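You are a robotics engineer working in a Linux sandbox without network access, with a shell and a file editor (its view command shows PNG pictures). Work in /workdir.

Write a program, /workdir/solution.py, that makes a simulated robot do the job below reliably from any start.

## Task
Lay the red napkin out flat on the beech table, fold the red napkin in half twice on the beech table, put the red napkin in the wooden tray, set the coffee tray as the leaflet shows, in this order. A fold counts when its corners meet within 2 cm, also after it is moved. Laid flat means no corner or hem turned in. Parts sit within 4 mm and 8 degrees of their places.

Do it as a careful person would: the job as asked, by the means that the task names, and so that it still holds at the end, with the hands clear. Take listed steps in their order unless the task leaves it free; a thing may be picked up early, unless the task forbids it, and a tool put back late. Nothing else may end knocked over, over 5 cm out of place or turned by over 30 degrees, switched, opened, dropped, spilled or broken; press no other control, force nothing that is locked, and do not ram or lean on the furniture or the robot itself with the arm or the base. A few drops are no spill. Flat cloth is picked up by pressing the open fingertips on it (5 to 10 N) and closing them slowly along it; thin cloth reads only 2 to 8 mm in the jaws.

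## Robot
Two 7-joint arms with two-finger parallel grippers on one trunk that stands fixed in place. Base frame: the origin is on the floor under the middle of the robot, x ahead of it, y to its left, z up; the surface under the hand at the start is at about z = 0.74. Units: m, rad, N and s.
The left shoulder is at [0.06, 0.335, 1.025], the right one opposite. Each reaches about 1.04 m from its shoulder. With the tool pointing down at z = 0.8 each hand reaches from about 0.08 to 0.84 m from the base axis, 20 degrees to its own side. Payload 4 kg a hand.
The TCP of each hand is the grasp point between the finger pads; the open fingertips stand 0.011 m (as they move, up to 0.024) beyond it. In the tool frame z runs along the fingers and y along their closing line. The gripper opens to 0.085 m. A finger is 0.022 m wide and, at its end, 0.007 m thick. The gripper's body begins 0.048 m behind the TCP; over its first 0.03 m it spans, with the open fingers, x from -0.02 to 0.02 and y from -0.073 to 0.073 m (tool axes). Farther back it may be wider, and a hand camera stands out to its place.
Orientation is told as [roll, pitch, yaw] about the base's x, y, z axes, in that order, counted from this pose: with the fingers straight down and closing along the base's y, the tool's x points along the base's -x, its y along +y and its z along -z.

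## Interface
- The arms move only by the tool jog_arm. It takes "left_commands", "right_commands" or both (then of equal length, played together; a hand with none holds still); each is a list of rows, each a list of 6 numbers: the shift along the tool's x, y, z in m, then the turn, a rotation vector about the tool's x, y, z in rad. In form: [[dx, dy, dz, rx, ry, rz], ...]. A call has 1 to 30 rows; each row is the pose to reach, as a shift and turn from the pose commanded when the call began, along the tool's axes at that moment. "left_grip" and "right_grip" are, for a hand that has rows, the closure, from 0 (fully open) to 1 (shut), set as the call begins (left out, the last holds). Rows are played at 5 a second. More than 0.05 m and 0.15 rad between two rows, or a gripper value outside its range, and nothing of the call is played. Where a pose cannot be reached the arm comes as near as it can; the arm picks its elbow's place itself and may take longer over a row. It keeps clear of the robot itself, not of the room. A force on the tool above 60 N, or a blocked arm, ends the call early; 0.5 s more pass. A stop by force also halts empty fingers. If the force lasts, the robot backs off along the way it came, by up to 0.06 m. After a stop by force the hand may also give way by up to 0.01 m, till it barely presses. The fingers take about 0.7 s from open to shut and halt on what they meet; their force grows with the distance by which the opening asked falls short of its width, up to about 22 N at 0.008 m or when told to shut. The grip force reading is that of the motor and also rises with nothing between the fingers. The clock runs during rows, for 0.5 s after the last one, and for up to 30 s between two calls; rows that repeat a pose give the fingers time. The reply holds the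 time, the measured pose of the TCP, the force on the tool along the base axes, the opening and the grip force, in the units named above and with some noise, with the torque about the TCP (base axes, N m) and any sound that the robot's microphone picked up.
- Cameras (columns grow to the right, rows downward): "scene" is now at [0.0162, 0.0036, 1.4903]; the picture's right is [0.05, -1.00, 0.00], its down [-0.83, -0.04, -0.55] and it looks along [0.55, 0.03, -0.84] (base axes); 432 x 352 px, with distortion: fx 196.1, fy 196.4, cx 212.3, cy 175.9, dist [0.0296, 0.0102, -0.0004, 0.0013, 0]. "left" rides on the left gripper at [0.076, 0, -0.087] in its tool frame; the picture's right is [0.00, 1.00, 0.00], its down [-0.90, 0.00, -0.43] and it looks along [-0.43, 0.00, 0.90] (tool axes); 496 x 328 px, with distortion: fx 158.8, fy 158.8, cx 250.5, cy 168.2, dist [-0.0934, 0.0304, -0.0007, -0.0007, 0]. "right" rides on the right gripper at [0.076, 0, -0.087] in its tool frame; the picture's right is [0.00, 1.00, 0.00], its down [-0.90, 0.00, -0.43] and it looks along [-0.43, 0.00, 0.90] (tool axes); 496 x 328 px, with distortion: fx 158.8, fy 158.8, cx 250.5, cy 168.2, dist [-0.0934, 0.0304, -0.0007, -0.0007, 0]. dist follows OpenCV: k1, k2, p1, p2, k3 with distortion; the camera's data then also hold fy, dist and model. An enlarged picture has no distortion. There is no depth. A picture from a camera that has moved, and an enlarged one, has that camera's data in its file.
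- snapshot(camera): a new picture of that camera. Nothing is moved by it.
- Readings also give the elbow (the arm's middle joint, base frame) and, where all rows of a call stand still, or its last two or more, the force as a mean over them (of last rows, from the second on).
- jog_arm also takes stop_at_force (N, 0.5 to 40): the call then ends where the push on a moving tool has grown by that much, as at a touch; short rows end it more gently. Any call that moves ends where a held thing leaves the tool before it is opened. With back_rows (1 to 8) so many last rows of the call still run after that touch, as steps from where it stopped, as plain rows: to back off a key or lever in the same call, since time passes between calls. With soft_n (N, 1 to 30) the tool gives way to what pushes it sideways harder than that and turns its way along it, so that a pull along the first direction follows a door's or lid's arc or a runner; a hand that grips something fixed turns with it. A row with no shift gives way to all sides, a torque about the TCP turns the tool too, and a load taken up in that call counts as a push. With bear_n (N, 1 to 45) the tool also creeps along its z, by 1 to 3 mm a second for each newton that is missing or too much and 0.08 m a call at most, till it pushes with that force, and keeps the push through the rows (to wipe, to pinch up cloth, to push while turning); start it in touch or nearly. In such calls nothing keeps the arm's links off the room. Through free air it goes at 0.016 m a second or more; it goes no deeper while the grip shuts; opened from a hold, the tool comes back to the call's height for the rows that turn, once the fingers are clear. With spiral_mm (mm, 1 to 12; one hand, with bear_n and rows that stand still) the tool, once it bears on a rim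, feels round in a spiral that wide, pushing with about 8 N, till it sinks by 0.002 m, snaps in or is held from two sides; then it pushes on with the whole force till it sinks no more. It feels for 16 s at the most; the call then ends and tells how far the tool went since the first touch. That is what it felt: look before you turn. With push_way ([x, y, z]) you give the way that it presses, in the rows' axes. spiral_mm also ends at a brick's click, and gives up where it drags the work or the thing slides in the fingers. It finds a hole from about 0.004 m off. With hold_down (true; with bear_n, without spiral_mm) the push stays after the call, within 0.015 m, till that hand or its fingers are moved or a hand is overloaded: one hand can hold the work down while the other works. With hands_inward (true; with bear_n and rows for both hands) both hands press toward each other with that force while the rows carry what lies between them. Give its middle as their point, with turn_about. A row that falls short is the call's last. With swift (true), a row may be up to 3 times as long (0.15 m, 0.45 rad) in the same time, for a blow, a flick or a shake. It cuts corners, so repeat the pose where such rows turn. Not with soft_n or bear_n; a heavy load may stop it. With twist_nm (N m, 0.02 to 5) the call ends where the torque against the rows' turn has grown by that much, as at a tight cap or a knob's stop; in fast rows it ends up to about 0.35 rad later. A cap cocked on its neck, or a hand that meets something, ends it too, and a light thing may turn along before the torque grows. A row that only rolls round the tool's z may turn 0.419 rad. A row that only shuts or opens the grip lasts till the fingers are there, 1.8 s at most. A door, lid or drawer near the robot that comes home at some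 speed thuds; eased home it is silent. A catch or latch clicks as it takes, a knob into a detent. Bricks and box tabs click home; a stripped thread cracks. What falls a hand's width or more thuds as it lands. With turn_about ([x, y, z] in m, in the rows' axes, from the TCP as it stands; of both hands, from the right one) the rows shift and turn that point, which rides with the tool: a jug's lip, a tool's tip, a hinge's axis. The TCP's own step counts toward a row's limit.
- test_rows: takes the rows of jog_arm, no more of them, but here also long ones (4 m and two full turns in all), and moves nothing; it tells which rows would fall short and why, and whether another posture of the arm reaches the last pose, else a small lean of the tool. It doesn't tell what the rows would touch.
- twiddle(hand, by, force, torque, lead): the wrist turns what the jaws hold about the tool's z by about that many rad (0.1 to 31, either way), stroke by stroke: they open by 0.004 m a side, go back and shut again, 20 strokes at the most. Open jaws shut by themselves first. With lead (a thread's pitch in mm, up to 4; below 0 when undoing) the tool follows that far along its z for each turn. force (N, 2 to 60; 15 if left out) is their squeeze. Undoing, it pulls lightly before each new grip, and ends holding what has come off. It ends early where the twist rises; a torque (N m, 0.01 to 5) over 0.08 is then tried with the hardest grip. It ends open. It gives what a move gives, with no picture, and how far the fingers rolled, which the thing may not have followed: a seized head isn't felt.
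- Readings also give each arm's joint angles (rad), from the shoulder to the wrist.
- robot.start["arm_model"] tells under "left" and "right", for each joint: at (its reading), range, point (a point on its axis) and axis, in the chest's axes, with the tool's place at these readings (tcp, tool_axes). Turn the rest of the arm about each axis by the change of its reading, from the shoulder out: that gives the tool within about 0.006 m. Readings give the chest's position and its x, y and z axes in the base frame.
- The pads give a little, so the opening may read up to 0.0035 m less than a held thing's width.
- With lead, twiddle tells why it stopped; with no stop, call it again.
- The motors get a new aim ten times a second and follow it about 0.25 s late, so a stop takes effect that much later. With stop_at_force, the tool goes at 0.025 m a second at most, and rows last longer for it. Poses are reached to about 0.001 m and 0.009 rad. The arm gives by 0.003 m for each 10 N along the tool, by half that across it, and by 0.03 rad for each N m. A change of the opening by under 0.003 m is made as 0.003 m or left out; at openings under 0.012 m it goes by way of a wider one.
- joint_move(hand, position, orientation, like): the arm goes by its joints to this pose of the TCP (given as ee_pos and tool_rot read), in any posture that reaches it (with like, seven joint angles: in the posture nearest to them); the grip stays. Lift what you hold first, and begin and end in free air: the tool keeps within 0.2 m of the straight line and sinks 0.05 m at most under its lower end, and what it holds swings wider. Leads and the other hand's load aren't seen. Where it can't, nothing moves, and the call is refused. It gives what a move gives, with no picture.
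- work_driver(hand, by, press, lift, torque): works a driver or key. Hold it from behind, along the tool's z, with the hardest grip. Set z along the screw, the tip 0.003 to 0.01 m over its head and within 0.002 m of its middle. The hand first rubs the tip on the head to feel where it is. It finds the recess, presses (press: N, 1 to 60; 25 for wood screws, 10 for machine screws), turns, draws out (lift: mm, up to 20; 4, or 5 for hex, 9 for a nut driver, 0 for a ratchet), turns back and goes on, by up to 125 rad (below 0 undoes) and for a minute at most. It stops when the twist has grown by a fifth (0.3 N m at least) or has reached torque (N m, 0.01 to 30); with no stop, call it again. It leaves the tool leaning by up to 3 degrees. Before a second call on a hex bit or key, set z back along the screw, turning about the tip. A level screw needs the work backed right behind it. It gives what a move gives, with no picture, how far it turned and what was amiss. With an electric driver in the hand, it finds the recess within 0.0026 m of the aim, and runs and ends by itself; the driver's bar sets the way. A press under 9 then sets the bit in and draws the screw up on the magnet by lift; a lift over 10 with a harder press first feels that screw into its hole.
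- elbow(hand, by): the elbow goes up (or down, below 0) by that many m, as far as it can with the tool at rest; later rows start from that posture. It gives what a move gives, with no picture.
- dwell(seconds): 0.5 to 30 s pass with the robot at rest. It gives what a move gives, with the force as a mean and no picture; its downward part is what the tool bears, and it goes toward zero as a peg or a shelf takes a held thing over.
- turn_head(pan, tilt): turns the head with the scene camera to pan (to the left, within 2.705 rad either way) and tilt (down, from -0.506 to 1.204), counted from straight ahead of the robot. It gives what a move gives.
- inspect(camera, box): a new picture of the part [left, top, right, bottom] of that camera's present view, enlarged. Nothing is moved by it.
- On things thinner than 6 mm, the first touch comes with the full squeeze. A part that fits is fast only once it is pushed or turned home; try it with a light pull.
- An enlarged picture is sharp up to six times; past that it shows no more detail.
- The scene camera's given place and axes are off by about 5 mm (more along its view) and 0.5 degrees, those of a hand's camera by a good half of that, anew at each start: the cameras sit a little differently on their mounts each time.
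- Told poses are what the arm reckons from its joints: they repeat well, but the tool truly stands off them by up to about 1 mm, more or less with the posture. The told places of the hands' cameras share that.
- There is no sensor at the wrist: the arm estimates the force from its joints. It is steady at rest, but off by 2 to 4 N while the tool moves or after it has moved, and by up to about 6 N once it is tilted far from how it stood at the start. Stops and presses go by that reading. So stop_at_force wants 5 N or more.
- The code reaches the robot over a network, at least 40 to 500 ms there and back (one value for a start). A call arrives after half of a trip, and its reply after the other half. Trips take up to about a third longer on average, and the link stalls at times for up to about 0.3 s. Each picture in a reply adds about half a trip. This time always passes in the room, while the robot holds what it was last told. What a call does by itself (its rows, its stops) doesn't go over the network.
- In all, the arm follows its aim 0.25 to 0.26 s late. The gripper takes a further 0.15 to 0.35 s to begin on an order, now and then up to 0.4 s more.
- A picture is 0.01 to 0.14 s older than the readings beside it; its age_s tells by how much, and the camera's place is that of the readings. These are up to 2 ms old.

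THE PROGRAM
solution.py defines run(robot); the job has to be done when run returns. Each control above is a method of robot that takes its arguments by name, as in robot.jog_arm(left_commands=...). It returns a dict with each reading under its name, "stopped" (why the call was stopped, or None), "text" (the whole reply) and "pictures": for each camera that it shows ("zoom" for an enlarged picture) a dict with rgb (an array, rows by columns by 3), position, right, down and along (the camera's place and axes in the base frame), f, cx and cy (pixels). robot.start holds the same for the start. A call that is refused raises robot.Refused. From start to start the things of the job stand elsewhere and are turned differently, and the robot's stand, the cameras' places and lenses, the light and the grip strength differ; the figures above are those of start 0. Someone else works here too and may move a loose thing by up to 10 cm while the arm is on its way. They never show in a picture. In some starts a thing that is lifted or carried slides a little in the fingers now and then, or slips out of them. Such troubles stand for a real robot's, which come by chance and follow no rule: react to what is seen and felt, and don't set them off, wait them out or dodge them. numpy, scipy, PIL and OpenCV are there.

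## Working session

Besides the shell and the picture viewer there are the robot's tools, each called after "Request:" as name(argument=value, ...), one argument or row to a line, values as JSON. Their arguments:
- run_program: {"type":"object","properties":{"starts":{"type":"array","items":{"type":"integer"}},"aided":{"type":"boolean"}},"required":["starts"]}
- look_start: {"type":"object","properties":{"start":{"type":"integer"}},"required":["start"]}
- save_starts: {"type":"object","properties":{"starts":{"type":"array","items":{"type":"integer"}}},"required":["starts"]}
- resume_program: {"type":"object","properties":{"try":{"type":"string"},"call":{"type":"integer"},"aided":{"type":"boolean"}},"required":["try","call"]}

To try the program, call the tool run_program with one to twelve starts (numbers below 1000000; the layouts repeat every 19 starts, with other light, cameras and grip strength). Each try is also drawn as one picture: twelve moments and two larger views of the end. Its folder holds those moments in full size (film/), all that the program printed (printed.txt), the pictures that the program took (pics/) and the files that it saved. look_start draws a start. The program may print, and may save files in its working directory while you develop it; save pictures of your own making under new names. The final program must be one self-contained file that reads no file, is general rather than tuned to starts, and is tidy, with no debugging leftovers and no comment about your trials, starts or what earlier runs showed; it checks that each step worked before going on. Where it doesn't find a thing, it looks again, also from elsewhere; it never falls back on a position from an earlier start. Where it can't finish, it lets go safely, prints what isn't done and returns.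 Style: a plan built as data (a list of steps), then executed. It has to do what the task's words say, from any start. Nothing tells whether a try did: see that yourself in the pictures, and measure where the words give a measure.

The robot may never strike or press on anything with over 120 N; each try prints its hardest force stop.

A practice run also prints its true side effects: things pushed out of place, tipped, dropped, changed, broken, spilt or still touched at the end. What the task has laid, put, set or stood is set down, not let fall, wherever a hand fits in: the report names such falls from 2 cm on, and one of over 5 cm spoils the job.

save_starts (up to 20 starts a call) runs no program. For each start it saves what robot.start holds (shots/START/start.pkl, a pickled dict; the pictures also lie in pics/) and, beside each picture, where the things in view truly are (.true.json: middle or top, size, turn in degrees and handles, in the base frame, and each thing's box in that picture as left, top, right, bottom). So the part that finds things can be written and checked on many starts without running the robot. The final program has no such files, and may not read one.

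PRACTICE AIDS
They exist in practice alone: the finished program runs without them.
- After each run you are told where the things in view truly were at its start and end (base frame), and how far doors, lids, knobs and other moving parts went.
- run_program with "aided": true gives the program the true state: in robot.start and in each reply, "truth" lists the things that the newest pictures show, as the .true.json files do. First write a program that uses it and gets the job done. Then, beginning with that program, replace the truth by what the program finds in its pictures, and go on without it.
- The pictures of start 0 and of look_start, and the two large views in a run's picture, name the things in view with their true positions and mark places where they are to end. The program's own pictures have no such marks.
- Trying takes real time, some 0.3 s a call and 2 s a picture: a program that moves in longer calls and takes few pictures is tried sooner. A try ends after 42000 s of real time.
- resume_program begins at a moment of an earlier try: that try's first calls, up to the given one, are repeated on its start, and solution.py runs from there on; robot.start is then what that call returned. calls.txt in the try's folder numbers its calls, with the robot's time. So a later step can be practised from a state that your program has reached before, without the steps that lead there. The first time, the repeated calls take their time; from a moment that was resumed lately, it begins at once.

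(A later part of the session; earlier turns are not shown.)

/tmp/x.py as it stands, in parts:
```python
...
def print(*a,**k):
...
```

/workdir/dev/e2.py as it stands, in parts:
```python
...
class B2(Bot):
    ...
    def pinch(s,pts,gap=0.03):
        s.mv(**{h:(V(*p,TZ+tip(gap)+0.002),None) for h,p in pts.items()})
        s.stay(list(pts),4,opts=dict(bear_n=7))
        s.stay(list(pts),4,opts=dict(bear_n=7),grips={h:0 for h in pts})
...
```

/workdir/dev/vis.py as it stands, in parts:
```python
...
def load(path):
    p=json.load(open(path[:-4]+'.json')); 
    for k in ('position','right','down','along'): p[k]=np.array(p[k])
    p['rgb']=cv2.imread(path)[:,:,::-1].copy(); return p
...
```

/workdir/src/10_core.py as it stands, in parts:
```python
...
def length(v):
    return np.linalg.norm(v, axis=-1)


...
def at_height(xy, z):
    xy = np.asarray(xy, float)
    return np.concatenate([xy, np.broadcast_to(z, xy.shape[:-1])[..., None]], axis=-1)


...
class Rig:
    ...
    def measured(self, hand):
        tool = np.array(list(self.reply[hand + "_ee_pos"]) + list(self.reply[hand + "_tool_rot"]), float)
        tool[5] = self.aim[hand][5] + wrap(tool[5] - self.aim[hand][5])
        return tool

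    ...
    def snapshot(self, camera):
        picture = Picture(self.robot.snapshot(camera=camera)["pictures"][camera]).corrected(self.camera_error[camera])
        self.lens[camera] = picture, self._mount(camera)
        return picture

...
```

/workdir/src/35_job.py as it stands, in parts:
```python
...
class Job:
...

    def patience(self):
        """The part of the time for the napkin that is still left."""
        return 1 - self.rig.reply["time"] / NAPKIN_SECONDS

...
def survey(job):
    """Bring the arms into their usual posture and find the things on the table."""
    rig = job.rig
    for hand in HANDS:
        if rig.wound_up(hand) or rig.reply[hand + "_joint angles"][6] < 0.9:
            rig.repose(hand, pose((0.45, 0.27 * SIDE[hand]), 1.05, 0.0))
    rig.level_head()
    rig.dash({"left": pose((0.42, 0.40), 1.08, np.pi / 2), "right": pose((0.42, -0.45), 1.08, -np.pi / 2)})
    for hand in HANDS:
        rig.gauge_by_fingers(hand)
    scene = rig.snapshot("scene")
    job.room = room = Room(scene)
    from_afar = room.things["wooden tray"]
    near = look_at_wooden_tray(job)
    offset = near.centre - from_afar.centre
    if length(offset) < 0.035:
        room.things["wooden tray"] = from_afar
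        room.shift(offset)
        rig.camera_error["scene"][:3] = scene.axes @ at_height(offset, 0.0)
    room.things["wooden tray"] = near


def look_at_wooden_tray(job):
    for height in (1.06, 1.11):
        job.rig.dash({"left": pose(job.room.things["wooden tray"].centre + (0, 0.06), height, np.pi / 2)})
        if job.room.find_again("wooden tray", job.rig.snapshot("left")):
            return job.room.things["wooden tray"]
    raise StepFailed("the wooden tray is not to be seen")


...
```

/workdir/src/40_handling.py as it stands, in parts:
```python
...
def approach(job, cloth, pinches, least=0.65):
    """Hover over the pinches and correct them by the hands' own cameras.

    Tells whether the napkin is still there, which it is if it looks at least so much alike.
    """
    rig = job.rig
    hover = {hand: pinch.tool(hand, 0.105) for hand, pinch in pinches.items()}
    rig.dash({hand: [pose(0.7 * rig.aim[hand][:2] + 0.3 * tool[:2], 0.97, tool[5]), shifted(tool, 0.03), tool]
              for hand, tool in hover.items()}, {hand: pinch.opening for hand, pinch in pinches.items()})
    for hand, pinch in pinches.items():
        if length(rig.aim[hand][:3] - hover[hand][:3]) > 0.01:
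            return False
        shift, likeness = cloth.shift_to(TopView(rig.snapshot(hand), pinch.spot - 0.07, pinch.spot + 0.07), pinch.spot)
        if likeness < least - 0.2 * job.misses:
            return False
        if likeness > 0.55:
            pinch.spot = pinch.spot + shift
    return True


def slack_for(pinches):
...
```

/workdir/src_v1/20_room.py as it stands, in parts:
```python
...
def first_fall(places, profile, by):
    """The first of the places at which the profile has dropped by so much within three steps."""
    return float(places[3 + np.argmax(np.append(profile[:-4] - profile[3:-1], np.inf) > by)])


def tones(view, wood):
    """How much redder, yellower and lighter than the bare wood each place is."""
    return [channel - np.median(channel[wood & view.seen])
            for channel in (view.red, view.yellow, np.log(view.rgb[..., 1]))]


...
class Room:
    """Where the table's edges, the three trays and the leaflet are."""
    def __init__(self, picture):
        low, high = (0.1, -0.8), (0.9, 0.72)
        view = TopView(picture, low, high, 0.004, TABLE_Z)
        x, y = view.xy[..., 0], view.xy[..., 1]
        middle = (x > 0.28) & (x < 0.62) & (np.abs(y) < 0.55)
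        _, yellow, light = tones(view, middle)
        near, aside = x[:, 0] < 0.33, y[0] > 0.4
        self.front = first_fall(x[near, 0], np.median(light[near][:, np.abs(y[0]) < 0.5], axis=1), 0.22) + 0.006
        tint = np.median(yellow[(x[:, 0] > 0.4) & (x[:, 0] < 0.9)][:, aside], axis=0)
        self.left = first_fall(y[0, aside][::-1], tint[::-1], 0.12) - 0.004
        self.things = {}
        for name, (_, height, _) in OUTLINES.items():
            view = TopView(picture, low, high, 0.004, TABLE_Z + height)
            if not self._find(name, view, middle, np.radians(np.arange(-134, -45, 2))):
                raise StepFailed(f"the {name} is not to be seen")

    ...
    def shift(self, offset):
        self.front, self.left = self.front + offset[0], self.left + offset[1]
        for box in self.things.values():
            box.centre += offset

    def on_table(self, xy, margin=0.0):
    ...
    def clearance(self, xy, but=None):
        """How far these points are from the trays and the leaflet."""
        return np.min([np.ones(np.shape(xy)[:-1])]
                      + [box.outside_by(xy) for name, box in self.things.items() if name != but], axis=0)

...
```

```bash
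cd /workdir; grep -n "PRINT\|^LOOK\|^HEM\|^INTO" runs/040_start27/log.txt | cut -c1-170; awk '/fold the napkin in half real/{f=1} f' runs/040_start27/log.txt | head -75 | cut -c1-230
```

```text
9:PRINT 8 s,done: find the things on the table real 49
20:PRINT 27 s,done: make room for the napkin real 150
23:LOOK 01 call 19 t 29.3 area 0.182 hem 0.03 sides [.213,.067,.189,.101] bulge 0.015 blunt [19,3,0,7] corners []
45:LOOK 02 call 33 t 66.2 area 0.560 hem 0.60 sides [.141,.196,.308,.273] bulge 0.022 blunt [14,8,12,11] corners [([.268,-.015],.89,0),([.549,-.085],.77,0)]
67:LOOK 03 call 47 t 99.0 area 0.605 hem 0.61 sides [.13,.299,.259,.283] bulge 0.013 blunt [-9,10,8,-3] corners [([.445,.238],.93,0),([.284,.004],.85,1)]
88:LOOK 04 call 61 t 133.0 area 0.950 hem 0.90 sides [.292,.287,.287,.284] bulge 0.012 blunt [5,2,5,0] corners [([.495,.156],.95,1),([.21,.146],.94,0),([.233,-.139],.75,1
108:LOOK 05 call 72 t 152.2 area 0.960 hem 0.89 sides [.285,.296,.292,.283] bulge 0.013 blunt [3,1,11,-2] corners [([.472,.127],.96,1),([.188,.12],.94,0),([.21,-.171],.74
110:PRINT 152 s,done: lay the napkin out flat real 2230
112:LOOK 06 call 73 t 152.2 area 0.960 hem 0.89 sides [.285,.296,.292,.283] bulge 0.013 blunt [3,1,11,-2] corners [([.472,.127],.96,1),([.21,-.171],.73,1),([.491,-.165],.
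130:LOOK 07 call 85 t 182.9 area 0.495 hem 0.91 sides [.148,.297,.145,.287] bulge 0.006 blunt [1,6,2,-1] corners [([.423,.184],.82,0),([.281,.19],.89,0),([.423,-.101],.89
132:PRINT 183 s,done: fold the napkin in half real 2671
134:LOOK 08 call 86 t 182.9 area 0.495 hem 0.93 sides [.148,.297,.144,.286] bulge 0.006 blunt [2,6,2,-1] corners [([.424,.183],.82,0),([.281,.19],.89,0),([.424,-.101],.89
150:HEM [.351,-.116] [.351,-.113]
161:LOOK 09 call 105 t 228.7 area 0.249 hem 0.07 sides [.153,.143,.143,.145] bulge 0.004 blunt [1,4,-1,1] corners []
165:PRINT 229 s,done: fold the napkin in half again real 3164
170:LOOK 10 call 109 t 233.7 area 0.250 hem 0.08 sides [.152,.143,.145,.145] bulge 0.003 blunt [0,4,-1,2] corners []
190:INTO 11 call 124 t 263.3 area 0.243 hem 0.27 sides [.141,.152,.152,.137] bulge 0.007 blunt [8,4,1,5] corners []
194:PRINT 263 s,done: put the napkin in the wooden tray real 3570
205:PRINT 283 s,done: slide the wooden tray back to its place real 3676
306:PRINT bottle fallen 90 real 4033
327:PRINT bottle fallen 90 real 4117
348:PRINT bottle fallen 90 real 4224
390:PRINT cup stands 10 real 4454
PRINT 183 s,done: fold the napkin in half real 2671
#86 inspect scene
LOOK 08 call 86 t 182.9 area 0.495 hem 0.93 sides [.148,.297,.144,.286] bulge 0.006 blunt [2,6,2,-1] corners [([.424,.183],.82,0),([.281,.19],.89,0),([.424,-.101],.89,1)]
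TRUE 08 0.5 0.752 [[.286,-.121,.741],[.29,.173,.741],[.288,.177,.742],[.291,-.12,.742]] [4,5,293,294,297,298]
TAKE {'right': ('fold',[.344,.172],-181,.054)}
#87 jog_ 11 {'swift': True,'right_grip': 0.36} t 189.2  R [.343,.173,.863] [.05,0,3.13] F[-1.0,-4.0,1.0] gap 0.0541 q[1.0,.8,-.2,1.2,.1,1.2,-1.2]
#88 snapshot right
  like 0.97
NEAR True {'right': [6.0,-14.0]}
#89 jog_ 5 {} t 191.9  R [.349,.158,.763] [.05,0,3.13] F[-2.0,-2.0,1.0] gap 0.0541 q[1.0,.9,-.1,1.3,.2,.9,-1.2]
#90 jog_ 5 {'bear_n': 8} t 193.8  R [.349,.161,.76] [.04,0,3.13] F[-3.0,-3.0,7.0] gap 0.0551 q[1.0,.9,-.1,1.3,.2,.9,-1.2]
#91 jog_ 3 {'bear_n': 8,'right_grip': 0.58} t 195.4  R [.349,.155,.764] [.03,0,3.13] F[-2.0,3.0,10.0] gap 0.0373 q[1.0,.9,-.1,1.4,.2,.9,-1.2]
#92 jog_ 3 {'bear_n': 8,'right_grip': 0.79} t 197.4  R [.349,.142,.765] [.05,0,3.13] F[-4.0,-1.0,11.0] gap 0.0175 q[1.0,.9,-.1,1.4,.2,.9,-1.2]
#93 jog_ 3 {'bear_n': 8,'right_grip': 1.0} t 199.5  R [.349,.134,.765] [.04,0,3.13] F[-3.0,0,9.0] gap 0.0026 q[1.0,.9,-.1,1.4,.2,.9,-1.2]
#94 jog_ 17 {} t 203.9  R [.346,-.095,.772] [-.82,0,3.13] F[-1.0,-5.0,1.0] gap 0.0026 q[-.6,1.2,-.9,2.4,.1,-.1,-.1]
#95 jog_ 5 {'swift': True,'left_grip': 0.0} t 207.0  L [.353,.049,1.031] [0,0,1.56] F[0,2.0,-1.0] gap 0.0851 q[.4,.3,-.5,1.6,.1,1.3,.7]
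#96 inspect left
SHORT 2.9
HEM [.351,-.116] [.351,-.113]
TRUE page 0.25 0.781 [[.286,-.118,.741],[.295,-.068,.775],[.29,-.097,.768],[.29,-.118,.742]] [4,20,21,29,50,50]
#97 jog_ 8 {'swift': True,'left_grip': 1.0} t 211.1  L [.347,.005,.822] [.65,0,3.12] F[-3.0,0,-2.0] gap 0.0 q[-.2,.8,-.9,2.3,-1.0,0,.6]
#98 jog_ 3 {} t 212.6  L [.348,.004,.779] [.65,0,3.12] F[-1.0,1.0,-1.0] gap 0.0 q[-.2,1.1,-1.0,2.3,-.9,-.2,.6]
#99 jog_ 4 {} t 214.4  L [.348,.005,.767] [.65,0,3.12] F[-3.0,0,-2.0] gap 0.0 q[-.2,1.1,-1.0,2.3,-.9,-.3,.6]
#100 jog_ 3 {'right_grip': 0.71} t 216.1  R [.347,-.087,.781] [-.82,0,3.13] F[0,-4.0,-.0] gap 0.0248 q[-.6,1.1,-.9,2.4,.1,-.1,-.1]
#101 jog_ 3 {'right_grip': 0.41} t 217.6  R [.346,-.078,.79] [-.82,0,3.13] F[0,-3.0,-1.0] gap 0.0502 q[-.6,1.1,-.9,2.4,.1,-.1,-.1]
#102 jog_ 7 {} t 220.0  R [.345,-.128,.85] [-.81,0,3.13] F[-3.0,-2.0,.0] gap 0.0502 q[-.8,1.0,-1.1,2.4,.1,.2,-.1]
#103 jog_ 4 {} t 222.6  L [.347,.004,.836] [.65,0,3.12] F[0,-1.0,-2.0] gap 0.0 q[-.2,.8,-.8,2.2,-1.0,0,.6] R [.346,-.129,.92] [-.82,0,3.13] F[-1.0,-2.0,-.0] gap 0.0502 q[-.9,.8,-1.3,2.3,0,.4,-.2]
#104 jog_ 10 {'swift': True} t 228.7  L [.42,.4,1.031] [0,0,1.57] F[0,-1.0,-.0] gap 0.0 q[-.4,.2,-.2,1.7,0,1.2,1.7] R [.42,-.42,1.03] [0,0,-1.57] F[-2.0,-2.0,1.0] gap 0.0502 q[-1.1,.8,-1.8,1.7,.8,1.6,.9]
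#105 inspect scene
LOOK 09 call 105 t 228.7 area 0.249 hem 0.07 sides [.153,.143,.143,.145] bulge 0.004 blunt [1,4,-1,1] corners []
TRUE 09 0.25 0.77 [[.286,-.118,.741],[.288,-.096,.766],[.293,-.104,.77],[.29,-.118,.742]] [4,9,14,15,22,22]
SHORT [2.9,11.4]
SPREAD 15.6 true 22
PRINT 229 s,done: fold the napkin in half again real 3164
#106 jog_ 2 {'swift': True} t 231.0  L [.44,.457,1.06] [0,0,1.57] F[-2.0,-1.0,-1.0] gap 0.0 q[-.5,.2,-.2,1.6,0,1.4,1.9]
#107 snapshot left
#108 jog_ 4 {'swift': True} t 233.7  L [.419,.399,1.031] [0,0,1.57] F[0,0,-.0] gap 0.0 q[-.4,.2,-.2,1.7,0,1.2,1.7]
#109 inspect scene
LOOK 10 call 109 t 233.7 area 0.250 hem 0.08 sides [.152,.143,.145,.145] bulge 0.003 blunt [0,4,-1,2] corners []
TRUE 10 0.25 0.77 [[.286,-.118,.741],[.288,-.096,.766],[.293,-.104,.77],[.29,-.118,.742]] [4,9,14,15,22,22]
TAKE {'left': ('fold',[.405,.026],135,.064)}
#110 jog_ 7 {'swift': True,'left_grip': 0.25} t 237.8  L [.406,.026,.864] [.05,0,2.35] F[-1.0,0,-1.0] gap 0.0644 q[.7,.6,0,1.7,-.1,.9,.2]
#111 snapshot left
  like 0.92
NEAR True {'left': [0,-15.0]}
#112 jog_ 5 {} t 240.5  L [.406,.011,.764] [.05,0,2.35] F[-1.0,0,.0] gap 0.0644 q[.7,.8,0,1.8,-.1,.6,.2]
#113 jog_ 5 {'bear_n': 8} t 242.5  L [.407,.011,.759] [.04,0,2.35] F[-1.0,2.0,8.0] gap 0.066 q[.7,.8,0,1.8,-.1,.6,.2]
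#114 jog_ 3 {'bear_n': 8,'left_grip': 0.5} t 244.0  L [.403,.005,.763] [.04,0,2.35] F[1.0,5.0,15.0] gap 0.0449 q[.7,.8,0,1.8,-.1,.6,.1]
#115 jog_ 3 {'bear_n': 8,'left_grip': 0.75} t 245.6  L [.393,-.005,.765] [.05,.01,2.35] F[2.0,1.0,10.0] gap 0.0228 q[.8,.8,0,1.8,-.1,.6,.1]
#116 jog_ 3 {'bear_n': 8,'left_grip': 1.0} t 247.2  L [.385,-.012,.766] [.04,.01,2.35] F[-2.0,2.0,11.0] gap 0.0033 q[.8,.8,0,1.8,-.1,.6,.1]
#117 jog_ 30 {} t 254.1  L [.461,.445,.774] [0,-.01,2.7] F[-1.0,0,-.0] gap 0.0033 q[-.2,.7,.1,1.9,-.1,.5,.8]
#118 jog_ 2 {'left_grip': 0.78} t 256.0  L [.465,.453,.774] [0,-.01,2.7] F[-3.0,0,-1.0] gap 0.0191 q[-.2,.7,.1,1.9,-.1,.6,.8]
#119 jog_ 2 {'left_grip': 0.56} t 257.4  L [.469,.462,.774] [0,-.01,2.7] F[0,0,-1.0] gap 0.0373 q[-.3,.7,.1,1.9,-.1,.6,.8]
#120 jog_ 2 {'left_grip': 0.34} t 259.4  L [.473,.47,.774] [0,-.01,2.7] F[0,0,-1.0] gap 0.0561 q[-.3,.7,.1,1.9,-.1,.6,.8]
#121 jog_ 3 {} t 261.0  L [.473,.47,.835] [0,-.01,2.7] F[0,0,-1.0] gap 0.0561 q[-.3,.6,.1,1.8,-.1,.7,.8]
#122 jog_ 4 {'swift': True} t 263.3  L [.44,.456,1.06] [0,0,1.57] F[-1.0,0,-.0] gap 0.0561 q[-.8,.3,-.6,1.5,.2,1.4,1.7]
#123 snapshot left
#124 inspect left
INTO 11 call 124 t 263.3 area 0.243 hem 0.27 sides [.141,.152,.152,.137] bulge 0.007 blunt [8,4,1,5] corners []
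TRUE 11 0.25 0.774 [[.404,.312,.746],[.403,.327,.756],[.414,.315,.758],[.406,.316,.747]] [4,8,10,11,15,16]
SHORT [1.6,12.1]
SPREAD 14.1 true 16
PRINT 263 s,done: put the napkin in the wooden tray real 3570
#125 jog_ 6 {'swift': True,'left_grip': 0.47} t 267.4  L [.43,.513,1.03] [0,0,-3.05] F[0,2.0,-2.0] gap 0.0452 q[0,.3,.6,1.6,-.2,1.3,.6]
#126 snapshot left
#127 jog_ 6 {} t 270.6  L [.429,.513,.81] [0,0,-3.05] F[0,0,-.0] gap 0.0452 q[-.1,.6,.5,2.0,-.4,.7,.8]
#128 jog_ 6 {'stop_at_force': 8} t 272.8  L [.43,.513,.78] [0,0,-3.05] F[0,1.0,-1.0] gap 0.0452 q[-.2,.7,.4,2.0,-.5,.6,.8]
#129 jog_ 1 {'left_grip': 1.0} t 274.8  L [.43,.513,.78] [0,0,-3.05] F[0,1.0,.0] gap 0.0059 q[-.2,.7,.4,2.0,-.5,.6,.8]
#130 jog_ 6 {} t 277.1  L [.43,.368,.78] [0,0,-3.05] F[0,0,-1.0] gap 0.0059 q[.2,.6,.4,2.1,-.5,.5,.5]
#131 jog_ 1 {'left_grip': 0.53} t 278.8  L [.43,.368,.78] [0,0,-3.05] F[-1.0,1.0,-1.0] gap 0.0399 q[.2,.6,.4,2.1,-.5,.5,.5]
#132 jog_ 2 {} t 280.3  L [.43,.368,.861] [0,0,-3.05] F[0,-2.0,-2.0] gap 0.0399 q[.3,.4,.6,2.0,-.4,.7,.4]
#133 jog_ 6 {'swift': True} t 282.7  L [.439,.312,1.06] [0,0,1.57] F[0,0,-1.0] gap 0.0399 q[-.1,.2,-.2,1.6,0,1.3,1.5]
#134 snapshot left
PRINT 283 s,done: slide the wooden tray back to its place real 3676
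MID 1798743293.3970273 282.7
```

```bash
cd /workdir; cat dev/x2.py; cat dev/ex.sh; for r in 035 036; do echo == $r; diff <(sed -n '/^def fold_again/,/^# ---.*finding/p' runs/${r}_start33/solution.py) <(sed -n '/^def fold_again/,$p' src/45_fold.py) | grep '^<' | head -50; sed -n '/^def iron/,/^$/p' runs/${r}_start33/solution.py; done; tail -30 runs/037_start33/solution.py; tail -30 runs/038_start33/solution.py
```

```text
def rel(job,tag,pic=True):
    rig=job.rig; P=rig.snapshot('left')
    if pic: cv2.imwrite('top_%s.png'%tag,cv2.resize(P.rgb[:,60:440,::-1],None,fx=1.1,fy=1.1,interpolation=cv2.INTER_CUBIC))
    C=C3(); truth(tag); print(tag,(1000*(C[1:,:2]-C[0,:2])).round().astype(int).tolist(),'z',(1000*(C[:,2]-.74)).round().astype(int).tolist(),'gap %.1f'%(1000*rig.gap('left')),'max',apart()[-1])
def scoop2(job,edge,outward,yaw,lean=0.05,force=8,depth=0.046,drag=0.0,steps=3):
    rig=job.rig; op=depth+0.008
    pinch = Pinch(edge - (depth - op / 2) * outward, yaw, op, lean * outward)
    rig.dash({"left": [pinch.tool("left", 0.16),pinch.tool("left", 0.06)]},{'left':op})
    rig.move({"left": pinch.tool("left", 0.005)}, speed=0.1)
    rig.stay(["left"], rows=5, bear_n=force)
    for gap in op * np.arange(steps)[::-1] / steps:
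        rig.move({"left": shifted(rig.aim["left"], xy=-(op/2+drag) / steps * outward)}, {"left": gap}, speed=0.02*(1+2*drag/op), bear_n=force)
    return pinch.spot - (op / 2+drag) * outward
def release(job,way,op=0.048):
    rig=job.rig
    for gap in op*np.array([1,2,3])/3:
        rig.move({"left": shifted(rig.aim["left"], xy=op/6 * way)}, {"left": gap}, speed=0.025, go_on=True)
    rig.move({"left": shifted(rig.aim["left"], 0.06)}, speed=0.12, go_on=True)
TRAY=np.array([0.375,0.388]); TYAW=np.radians(77)
def side_tow(job,**k):
    line=Y; tips=scoop2(job,np.array([0.357,-0.004]),line,np.pi,**k); rel(job,'A'); depth=k.get('depth',0.046)
    way=unit(TYAW+0.03); end,yaw=TRAY+(NAPKIN/4-depth+0.005)*way, across_yaw('left',way)
    lead(job,'left',[fingertips_at(tips+0.03*line,0.785,np.pi),fingertips_at(end-0.22*way,0.805,yaw)],speed=0.1,spin=0.5,rest=1); rel(job,'B')
    lead(job,'left',[fingertips_at(end-back*way,z,yaw) for back,z in ((0.1,0.805),(0.035,0.777),(0,TRAY_FLOOR_Z+0.011))],speed=0.1,spin=0.5,rest=1); rel(job,'C')
    release(job,way,depth); rel(job,'D')
def corner_tow(job,edge,outward,lead_by,**k):
    yaw0=heading(outward)+np.pi/2
    tips=scoop2(job,edge,outward,yaw0,**k); rel(job,'A'); depth=k.get('depth',0.046)
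    travel=np.radians(108); turn=travel-np.pi/4; way=unit(travel); end,yaw=TRAY+lead_by*way,yaw0+turn
    lead(job,'left',[fingertips_at(tips+0.03*unit(0.8),0.78,yaw0),fingertips_at(end-0.24*way,0.795,yaw)],speed=0.1,spin=0.5,rest=1); rel(job,'B')
    lead(job,'left',[fingertips_at(end-back*way,z,yaw) for back,z in ((0.1,0.795),(0.04,0.777),(0,TRAY_FLOOR_Z+0.011))],speed=0.1,spin=0.5,rest=1); rel(job,'C')
    release(job,turned(outward,turn),depth); rel(job,'D')
CC=np.array([0.431,-0.004])
#!/bin/bash
# ex.sh base.py 'python statement(s)'
cd /workdir; (cat dev/x0.py $1; echo "def body(job):"; echo "    $2") > /tmp/x.py; dev/mk.sh /tmp/x.py
== 035
<         tips = scoop(job, "right", cloth, left, line)
<     way, nearer, radius = -line, turned(line, np.pi / 2), length(left - right) / 2 - SCOOP_DEPTH
<     hem = draw_page_home(job, tips + (2 * radius + SCOOP_DEPTH) * way, way, cloth.first_stripe(left, way, PIN_DEPTH))
<     pin = fingertips_at(hem - PIN_DEPTH * way + PIN_ASIDE * nearer, TABLE_Z + 0.002 + FINGER_THICKNESS * np.sin(PIN_LEAN),
<     iron(job, "right", hem + PIN_ASIDE * nearer, way, TABLE_Z, lean=0.6)
<     """Scoop the folded napkin up by the middle of its last crease, and tow it over the rim into the wooden tray."""
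<         crease, _, line = side_middles(cloth)
<         tips = scoop(job, "left", cloth, crease, line)
<     way = unit(straight + np.clip(wrap(tray.yaw - straight, np.pi / 2), -0.2, 0.2))
<     end, yaw = tray.centre + (NAPKIN / 4 - SCOOP_DEPTH + 0.005) * way, across_yaw("left", way)
<     path = [fingertips_at(tips + 0.03 * line, 0.785, across_yaw("left", line))]
<              for back, z in ((0.19, 0.805), (0.1, 0.805), (0.035, 0.777), (0.0, TRAY_FLOOR_Z + 0.011))]
<     for gap in (0.016, 0.032, 0.048):
<         rig.move({"left": shifted(rig.aim["left"], xy=0.008 * way)}, {"left": gap}, speed=0.025, go_on=True)
<     corner = end - 0.1 * way + NAPKIN / 4 * turned(way, np.pi / 2)
<     if not corners_meet(job, look_into_tray(job), corner):
<         iron(job, "left", end + SCOOP_DEPTH * way, way, TRAY_FLOOR_Z)
<         if not corners_meet(job, look_into_tray(job), corner):
<             raise StepFailed("the napkin does not lie folded in the wooden tray")
< 
< 
< # ---------------------------------------------------------------- seeing the coffee things
< 
< FLOOR_Z = 0.744          # of the copper tray and of the crockery tray
< 
< 
< def ramp(value, low, high):
<     return np.clip((value - low) / (high - low), 0, 1)
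< 
< 
< def ring_of_points(radius, z, count):
<     """Points round a level circle about the origin, and the circle's direction at each."""
<     angles = np.linspace(0, 2 * np.pi, count, endpoint=False)
<     return at_height(radius * unit(angles).T, z), at_height(unit(angles + np.pi / 2).T, 0.0)
< 
< 
< def line_of_points(first, last, count=8):
<     return np.linspace(first, last, count), np.tile(direction(np.subtract(last, first)), (count, 1))
< 
< 
< def joined(curves):
<     return tuple(np.concatenate(part) for part in zip(*curves))
< 
< 
< class View:
<     """A picture prepared for matching: which way its edges run, whatever their contrast, and its tints."""
< 
<     def __init__(self, picture, blur=1.0):
<         self.picture = picture
<         image = cv2.GaussianBlur(np.log(picture.rgb.astype(np.float32) + 20), (0, 0), blur)
def iron(job, hand, edge, outward, floor, lean=0.0):
    """Run the shut fingertips out to this edge, just over the folded napkin, to take out the ridge left by the jaws."""
    yaw, z = across_yaw(hand, outward), floor + 0.009 + FINGER_THICKNESS * np.sin(lean)
    first, last = (fingertips_at(edge - inset * outward, z, yaw, lean * outward) for inset in (0.062, 0.014))
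    job.rig.dash({hand: within_reach(hand, shifted(first, 0.045))}, {hand: 0.0})
    lead(job, hand, [first, last, last, shifted(last, 0.05)], speed=0.09)

def iron(job,*a,**k):
    if PEEK[0]: peek(job,'rel%d'%job.rig.robot.n,(a[0],))
    else: job.rig.snapshot(a[0]); truth('rel')
    _iron(job,*a,**k)
    if PEEK[0]: peek(job,'ironed%d'%job.rig.robot.n,(a[0],))
PEEK=[0]

== 036
<         tips = scoop(job, "right", cloth, left, line)
<     way, nearer, radius = -line, turned(line, np.pi / 2), length(left - right) / 2 - SCOOP_DEPTH
<     hem = draw_page_home(job, tips + (2 * radius + SCOOP_DEPTH) * way, way, cloth.first_stripe(left, way, PIN_DEPTH))
<     pinned = hem - PIN_DEPTH * way + PIN_ASIDE * nearer
<     pin = fingertips_at(pinned, TABLE_Z + 0.001 + FINGER_THICKNESS * np.sin(PIN_LEAN), across_yaw("left", way), PIN_LEAN * line)
<     for edge in (hem, hem + 0.056 * nearer):
<         iron(job, "right", edge, direction(edge - pinned), TABLE_Z, lean=0.6)
<     """Scoop the folded napkin up by the middle of its last crease, and tow it over the rim into the wooden tray."""
<         crease, _, line = side_middles(cloth)
<         tips = scoop(job, "left", cloth, crease, line)
<     way = unit(straight + np.clip(wrap(tray.yaw - straight, np.pi / 2), -0.2, 0.2))
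<     end, yaw = tray.centre + (NAPKIN / 4 - SCOOP_DEPTH + 0.005) * way, across_yaw("left", way)
<     path = [fingertips_at(tips + 0.03 * line, 0.785, across_yaw("left", line))]
<              for back, z in ((0.19, 0.805), (0.1, 0.805), (0.035, 0.777), (0.0, TRAY_FLOOR_Z + 0.011))]
<     for gap in (0.016, 0.032, 0.048):
<         rig.move({"left": shifted(rig.aim["left"], xy=0.008 * way)}, {"left": gap}, speed=0.025, go_on=True)
<     corner = end - 0.1 * way + NAPKIN / 4 * turned(way, np.pi / 2)
<     if not corners_meet(job, look_into_tray(job), corner):
<         iron(job, "left", end + SCOOP_DEPTH * way, way, TRAY_FLOOR_Z)
<         if not corners_meet(job, look_into_tray(job), corner):
<             raise StepFailed("the napkin does not lie folded in the wooden tray")
< 
< 
< # ---------------------------------------------------------------- seeing the coffee things
< 
< FLOOR_Z = 0.744          # of the copper tray and of the crockery tray
< 
< 
< def ramp(value, low, high):
<     return np.clip((value - low) / (high - low), 0, 1)
< 
< 
< def ring_of_points(radius, z, count):
<     """Points round a level circle about the origin, and the circle's direction at each."""
<     angles = np.linspace(0, 2 * np.pi, count, endpoint=False)
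<     return at_height(radius * unit(angles).T, z), at_height(unit(angles + np.pi / 2).T, 0.0)
< 
< 
< def line_of_points(first, last, count=8):
<     return np.linspace(first, last, count), np.tile(direction(np.subtract(last, first)), (count, 1))
< 
< 
< def joined(curves):
<     return tuple(np.concatenate(part) for part in zip(*curves))
< 
< 
< class View:
<     """A picture prepared for matching: which way its edges run, whatever their contrast, and its tints."""
< 
<     def __init__(self, picture, blur=1.0):
def iron(job, hand, edge, outward, floor, lean=0.0):
    """Run the shut fingertips out to this edge, just over the folded napkin, to take out the ridge left by the jaws."""
    yaw, z = across_yaw(hand, outward), floor + 0.0065 + FINGER_THICKNESS * np.sin(lean)
    first, last = (fingertips_at(edge - inset * outward, z, yaw, lean * outward) for inset in (0.062, 0.014))
    job.rig.dash({hand: within_reach(hand, shifted(first, 0.045))}, {hand: 0.0})
    lead(job, hand, [first, last, last, shifted(last, 0.05)], speed=0.09)

def iron(job,*a,**k):
    if PEEK[0]: peek(job,'rel%d'%job.rig.robot.n,(a[0],))
    else: job.rig.snapshot(a[0]); truth('rel')
    _iron(job,*a,**k)
    if PEEK[0]: peek(job,'ironed%d'%job.rig.robot.n,(a[0],))
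PEEK=[0]

    rig=job.rig; op=depth+0.008
    pinch = Pinch(edge - (depth - op / 2) * outward, yaw, op, lean * outward)
    rig.dash({"left": [pinch.tool("left", 0.16),pinch.tool("left", 0.06)]},{'left':op})
    rig.move({"left": pinch.tool("left", 0.005)}, speed=0.1)
    rig.stay(["left"], rows=5, bear_n=force)
    for gap in op * np.arange(steps)[::-1] / steps:
        rig.move({"left": shifted(rig.aim["left"], xy=-(op/2+drag) / steps * outward)}, {"left": gap}, speed=0.02*(1+2*drag/op), bear_n=force)
    return pinch.spot - (op / 2+drag) * outward
def release(job,way,op=0.048):
    rig=job.rig
    for gap in op*np.array([1,2,3])/3:
        rig.move({"left": shifted(rig.aim["left"], xy=op/6 * way)}, {"left": gap}, speed=0.025, go_on=True)
    rig.move({"left": shifted(rig.aim["left"], 0.06)}, speed=0.12, go_on=True)
TRAY=np.array([0.375,0.388]); TYAW=np.radians(77)
def side_tow(job,**k):
    line=Y; tips=scoop2(job,np.array([0.357,-0.004]),line,np.pi,**k); rel(job,'A'); depth=k.get('depth',0.046)
    way=unit(TYAW+0.03); end,yaw=TRAY+(NAPKIN/4-depth+0.005)*way, across_yaw('left',way)
    lead(job,'left',[fingertips_at(tips+0.03*line,0.785,np.pi),fingertips_at(end-0.22*way,0.805,yaw)],speed=0.1,spin=0.5,rest=1); rel(job,'B')
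    lead(job,'left',[fingertips_at(end-back*way,z,yaw) for back,z in ((0.1,0.805),(0.035,0.777),(0,TRAY_FLOOR_Z+0.011))],speed=0.1,spin=0.5,rest=1); rel(job,'C')
    release(job,way,depth); rel(job,'D')
def corner_tow(job,edge,outward,lead_by,**k):
    yaw0=heading(outward)+np.pi/2
    tips=scoop2(job,edge,outward,yaw0,**k); rel(job,'A'); depth=k.get('depth',0.046)
    travel=np.radians(108); turn=travel-np.pi/4; way=unit(travel); end,yaw=TRAY+lead_by*way,yaw0+turn
    lead(job,'left',[fingertips_at(tips+0.03*unit(0.8),0.78,yaw0),fingertips_at(end-0.24*way,0.795,yaw)],speed=0.1,spin=0.5,rest=1); rel(job,'B')
    lead(job,'left',[fingertips_at(end-back*way,z,yaw) for back,z in ((0.1,0.795),(0.04,0.777),(0,TRAY_FLOOR_Z+0.011))],speed=0.1,spin=0.5,rest=1); rel(job,'C')
    release(job,turned(outward,turn),depth); rel(job,'D')
CC=np.array([0.431,-0.004])
def body(job):
    side_tow(job)
    rig=job.rig; op=depth+0.008
    pinch = Pinch(edge - (depth - op / 2) * outward, yaw, op, lean * outward)
    rig.dash({"left": [pinch.tool("left", 0.16),pinch.tool("left", 0.06)]},{'left':op})
    rig.move({"left": pinch.tool("left", 0.005)}, speed=0.1)
    rig.stay(["left"], rows=5, bear_n=force)
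    for gap in op * np.arange(steps)[::-1] / steps:
        rig.move({"left": shifted(rig.aim["left"], xy=-(op/2+drag) / steps * outward)}, {"left": gap}, speed=0.02*(1+2*drag/op), bear_n=force)
    return pinch.spot - (op / 2+drag) * outward
def release(job,way,op=0.048):
    rig=job.rig
    for gap in op*np.array([1,2,3])/3:
        rig.move({"left": shifted(rig.aim["left"], xy=op/6 * way)}, {"left": gap}, speed=0.025, go_on=True)
    rig.move({"left": shifted(rig.aim["left"], 0.06)}, speed=0.12, go_on=True)
TRAY=np.array([0.375,0.388]); TYAW=np.radians(77)
def side_tow(job,**k):
    line=Y; tips=scoop2(job,np.array([0.357,-0.004]),line,np.pi,**k); rel(job,'A'); depth=k.get('depth',0.046)
    way=unit(TYAW+0.03); end,yaw=TRAY+(NAPKIN/4-depth+0.005)*way, across_yaw('left',way)
    lead(job,'left',[fingertips_at(tips+0.03*line,0.785,np.pi),fingertips_at(end-0.22*way,0.805,yaw)],speed=0.1,spin=0.5,rest=1); rel(job,'B')
    lead(job,'left',[fingertips_at(end-back*way,z,yaw) for back,z in ((0.1,0.805),(0.035,0.777),(0,TRAY_FLOOR_Z+0.011))],speed=0.1,spin=0.5,rest=1); rel(job,'C')
    release(job,way,depth); rel(job,'D')
def corner_tow(job,edge,outward,lead_by,**k):
    yaw0=heading(outward)+np.pi/2
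    tips=scoop2(job,edge,outward,yaw0,**k); rel(job,'A'); depth=k.get('depth',0.046)
    travel=np.radians(108); turn=travel-np.pi/4; way=unit(travel); end,yaw=TRAY+lead_by*way,yaw0+turn
    lead(job,'left',[fingertips_at(tips+0.03*unit(0.8),0.78,yaw0),fingertips_at(end-0.24*way,0.795,yaw)],speed=0.1,spin=0.5,rest=1); rel(job,'B')
    lead(job,'left',[fingertips_at(end-back*way,z,yaw) for back,z in ((0.1,0.795),(0.04,0.777),(0,TRAY_FLOOR_Z+0.011))],speed=0.1,spin=0.5,rest=1); rel(job,'C')
    release(job,turned(outward,turn),depth); rel(job,'D')
CC=np.array([0.431,-0.004])
def body(job):
    corner_tow(job,CC,unit(np.pi/4),0.048,depth=0.056)
```

```bash
cd /workdir; cat dev/x0.py; sed -n 100,112p runs/040_start27/calls.txt | cut -c1-150; head -22 runs/040_start27/log.txt | cut -c1-200; python3 - <<'E'
import json
for t in json.load(open('/workdir/shots/8/pics/000_scene.true.json'))['things']: print({k:v for k,v in t.items() if k in('name','centre','top','turn','size')})
E
```

```text
X=np.array([1.0,0]); Y=np.array([0,1.0])
def C3(): return np.array(TRUTH['red napkin']['own_corners'])
def peek(job,tag,hands=('right',),scene=False):
    rig=job.rig
    for h in hands:
        P=rig.snapshot(h); cv2.imwrite('top_%s%s.png'%(tag,h[0]),cv2.resize(P.rgb[:,60:440,::-1],None,fx=1.3,fy=1.3,interpolation=cv2.INTER_CUBIC))
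    if scene or not hands:
        c=np.array(TRUTH['red napkin']['centre']); P=rig.enlarge('scene',c+0.16*np.array([(1,1,0),(1,-1,0),(-1,1,0),(-1,-1,0)])); cv2.imwrite('top_%ss.png'%tag,P.rgb[...,::-1])
    truth(tag); C=C3(); print(tag,(1000*(C-[0,0,0.74])).round().astype(int).tolist(),'gaps %.1f %.1f'%(1000*rig.gap('left'),1000*rig.gap('right')),apart()[-1])
def setup(robot):
    job=Job(Spy(robot)); log('START',_time.time()); rig=job.rig
    rig.camera_error['left'][:3]=(-.0008,-.0005,.0048); rig.camera_error['right'][:3]=(-.001,.0002,-.0033); rig.camera_error['scene'][:3]=(-.010,0,0)
    room=job.room=Room.__new__(Room); room.front,room.left=0.206,0.546
    room.things={'crockery tray':Box((.528,-.398),np.radians(-76),(.27,.19)),'wooden tray':Box((.376,.39),np.radians(-104),(.245,.245)),'leaflet':Box((.741,-.134),np.radians(-80),(.42,.2)),'coffee tray':Box((.304,-.362),np.radians(-84),(.25,.15))}
    rig.snapshot('scene')
    if 'wooden tray' in TRUTH: room.things['wooden tray'].centre=np.array(TRUTH['wooden tray']['centre'][:2])
    return job
def run(robot):
    job=setup(robot)
    try: body(job)
    except Exception: log(_tb.format_exc()); print(_tb.format_exc()[-400:])
    log('END',_time.time())
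100 216.1 s jog_arm
101 217.6 s jog_arm
102 220.0 s jog_arm
103 222.6 s jog_arm
104 228.7 s jog_arm
105 229.1 s inspect
106 231.0 s jog_arm
107 231.4 s snapshot
108 233.7 s jog_arm
109 234.2 s inspect
110 237.8 s jog_arm
111 238.3 s snapshot
112 240.5 s jog_arm
START 1798739617.886056
#1 turn  {'pan': 0,'tilt': 1.0} t 1.4 
#2 jog_ 5 {'swift': True} t 3.5  L [.419,.4,1.079] [0,0,1.57] F[1.0,-1.0,1.0] gap 0.0851 q[-.3,.1,-.1,1.6,0,1.4,1.7] R [.42,-.45,1.08] [0,0,-1.57] F[-2.0,0,1.0] gap 0.0851 q[-1.1,.3,-1.1,1.5,.3,1.5,1.
#3 snapshot left
#4 snapshot right
#5 snapshot scene
#6 jog_ 3 {'swift': True} t 8.2  L [.44,.299,1.06] [0,0,1.57] F[0,1.0,-3.0] gap 0.0851 q[-.1,.2,-.2,1.6,0,1.4,1.4]
#7 snapshot left
PRINT 8 s,done: find the things on the table real 49
#8 jog_ 6 {'swift': True,'left_grip': 0.47} t 11.7  L [.43,.368,1.029] [0,0,-3.06] F[0,0,-1.0] gap 0.0452 q[.7,.2,1.0,1.7,-.2,1.3,.3]
#9 snapshot left
#10 jog_ 6 {} t 14.8  L [.429,.368,.81] [0,0,-3.06] F[0,0,1.0] gap 0.0452 q[.4,.6,.7,2.1,-.6,.7,.7]
#11 jog_ 6 {'stop_at_force': 8} t 17.1  L [.429,.369,.78] [0,0,-3.06] F[0,0,-1.0] gap 0.0452 q[.3,.7,.6,2.1,-.7,.6,.7]
#12 jog_ 1 {'left_grip': 1.0} t 18.9  L [.429,.369,.78] [0,0,-3.05] F[0,0,-.0] gap 0.0059 q[.3,.7,.6,2.1,-.7,.6,.7]
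#13 jog_ 6 {} t 21.0  L [.429,.513,.78] [0,0,-3.05] F[0,2.0,-2.0] gap 0.0059 q[0,.7,.6,2.0,-.7,.7,1.0]
#14 jog_ 1 {'left_grip': 0.53} t 22.9  L [.429,.513,.78] [0,0,-3.05] F[0,2.0,-2.0] gap 0.0399 q[0,.7,.6,2.0,-.7,.7,1.0]
#15 jog_ 2 {} t 24.2  L [.429,.513,.86] [0,0,-3.06] F[-1.0,-1.0,-1.0] gap 0.0399 q[.1,.6,.8,1.9,-.5,.9,.9]
#16 jog_ 6 {'swift': True} t 26.6  L [.439,.457,1.06] [0,0,1.57] F[0,2.0,.0] gap 0.0399 q[-.3,.2,0,1.6,0,1.4,1.9]
#17 snapshot left
PRINT 27 s,done: make room for the napkin real 150
#18 jog_ 4 {'swift': True} t 29.3  L [.419,.4,1.03] [0,0,1.57] F[0,0,-1.0] gap 0.0399 q[-.2,.2,0,1.7,0,1.2,1.8] R [.419,-.42,1.03] [0,0,-1.57] F[-3.0,-2.0,1.0] gap 0.0851 q[-1.1,.4,-1.1,1.7,.3,1.3,1.5
#19 inspect scene
{'name': 'red napkin', 'centre': [0.432, -0.078, 0.761]}
{'name': 'beech table', 'top': [0.6, -0.07, 0.74], 'size': [1.23, 0.79]}
{'name': 'wooden tray inside', 'top': [0.44, 0.253, 0.745], 'size': [0.226, 0.226]}
{'name': 'copper coffee tray', 'centre': [0.292, -0.434, 0.745], 'size': [0.25, 0.15, 0.011]}
{'name': 'coffee saucer', 'centre': [0.54, -0.327, 0.754], 'size': [0.092, 0.092, 0.02]}
{'name': 'small water tumbler', 'centre': [0.441, -0.319, 0.78], 'size': [0.05, 0.048, 0.072]}
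{'name': 'brass sweet dish', 'centre': [0.462, -0.398, 0.757], 'size': [0.054, 0.054, 0.027]}
{'name': 'lemon cologne bottle', 'centre': [0.493, -0.453, 0.784], 'size': [0.03, 0.03, 0.08]}
{'name': 'guest cup', 'centre': [0.622, -0.474, 0.776], 'size': [0.073, 0.057, 0.055]}
{'name': 'domed dish lid', 'centre': [0.486, -0.515, 0.767], 'size': [0.055, 0.055, 0.046]}
{'name': 'crockery tray', 'centre': [0.52, -0.405, 0.744], 'size': [0.27, 0.19, 0.009]}
{'name': 'wooden tray', 'centre': [0.44, 0.253, 0.754], 'size': [0.24, 0.24, 0.028]}
{'name': 'coffee tray leaflet', 'centre': [0.743, -0.138, 0.873], 'size': [0.42, 0.193, 0.265]}
```

```bash
cd /workdir; python3 - <<'E'
import re
def sub(f,a,b):
    s=open(f).read(); assert s.count(a)==1,(f,a,s.count(a)); open(f,'w').write(s.replace(a,b))
sub('src/20_room.py','''        _, yellow, light = tones(view, middle)
        near, aside = x[:, 0] < 0.33, y[0] > 0.4
        self.front = first_fall(x[near, 0], np.median(light[near][:, np.abs(y[0]) < 0.5], axis=1), 0.22) + 0.006
''','''        red, yellow, light = tones(view, middle)
        near, aside = x[:, 0] < 0.33, y[0] > 0.4
        colours = np.dstack([red / 0.06, yellow / 0.06, light / 0.15])[near][:, np.abs(y[0]) < 0.55]
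        change = np.median(length(colours[3:] - colours[:-3]), axis=1)
        self.front = float(x[near, 0][3 + np.argmax(np.append(change[:-1], np.inf) > 2.2)]) + 0.008
''')
sub('src/20_room.py','''        self.front, self.left = self.front + offset[0], self.left + offset[1]
        for box in self.things.values():
            box.centre += offset
''','''        """Shift all that only the scene camera has measured."""
        self.front, self.left = self.front + offset[0], self.left + offset[1]
        for name in self.things.keys() - {"wooden tray"}:
            self.things[name].centre += offset
''')
sub('src/35_job.py','''    scene = rig.snapshot("scene")
    job.room = room = Room(scene)
    from_afar = room.things["wooden tray"]
    near = look_at_wooden_tray(job)
    offset = near.centre - from_afar.centre
    if length(offset) < 0.035:
        room.things["wooden tray"] = from_afar
        room.shift(offset)
        rig.camera_error["scene"][:3] = scene.axes @ at_height(offset, 0.0)
    room.things["wooden tray"] = near
''','''    job.room = Room(rig.snapshot("scene"))
    from_afar = job.room.things["wooden tray"].centre
    offset = look_at_wooden_tray(job).centre - from_afar
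    if length(offset) < 0.035:
        job.correct_scene(offset / 2)
''')
sub('src/35_job.py','''    def patience(self):''','''    def correct_scene(self, offset):
        """Allow for things lying this far from where the scene camera shows them."""
        self.room.shift(offset)
        self.rig.camera_error["scene"][:3] += self.rig.lens["scene"][0].axes @ at_height(offset, 0.0)

    def patience(self):''')
sub('src/40_handling.py','''        if likeness > 0.55:
            pinch.spot = pinch.spot + shift
''','''        if likeness > 0.55:
            pinch.spot = pinch.spot + shift
        if likeness > 0.85 and cloth.fresh and job.room.clearance(pinch.spot) > 0:
            job.correct_scene(0.25 * shift)
''')
E
grep -n "approach(" src/*.py
```

```text
src/40_handling.py:106:def approach(job, cloth, pinches, least=0.65):
src/40_handling.py:147:    if approach(job, cloth, pinches, least):
src/42_flatten.py:232:        if not approach(job, cloth, ends, least=0.4):
src/45_fold.py:100:    if approach(job, cloth, {hand: pinch}):
```

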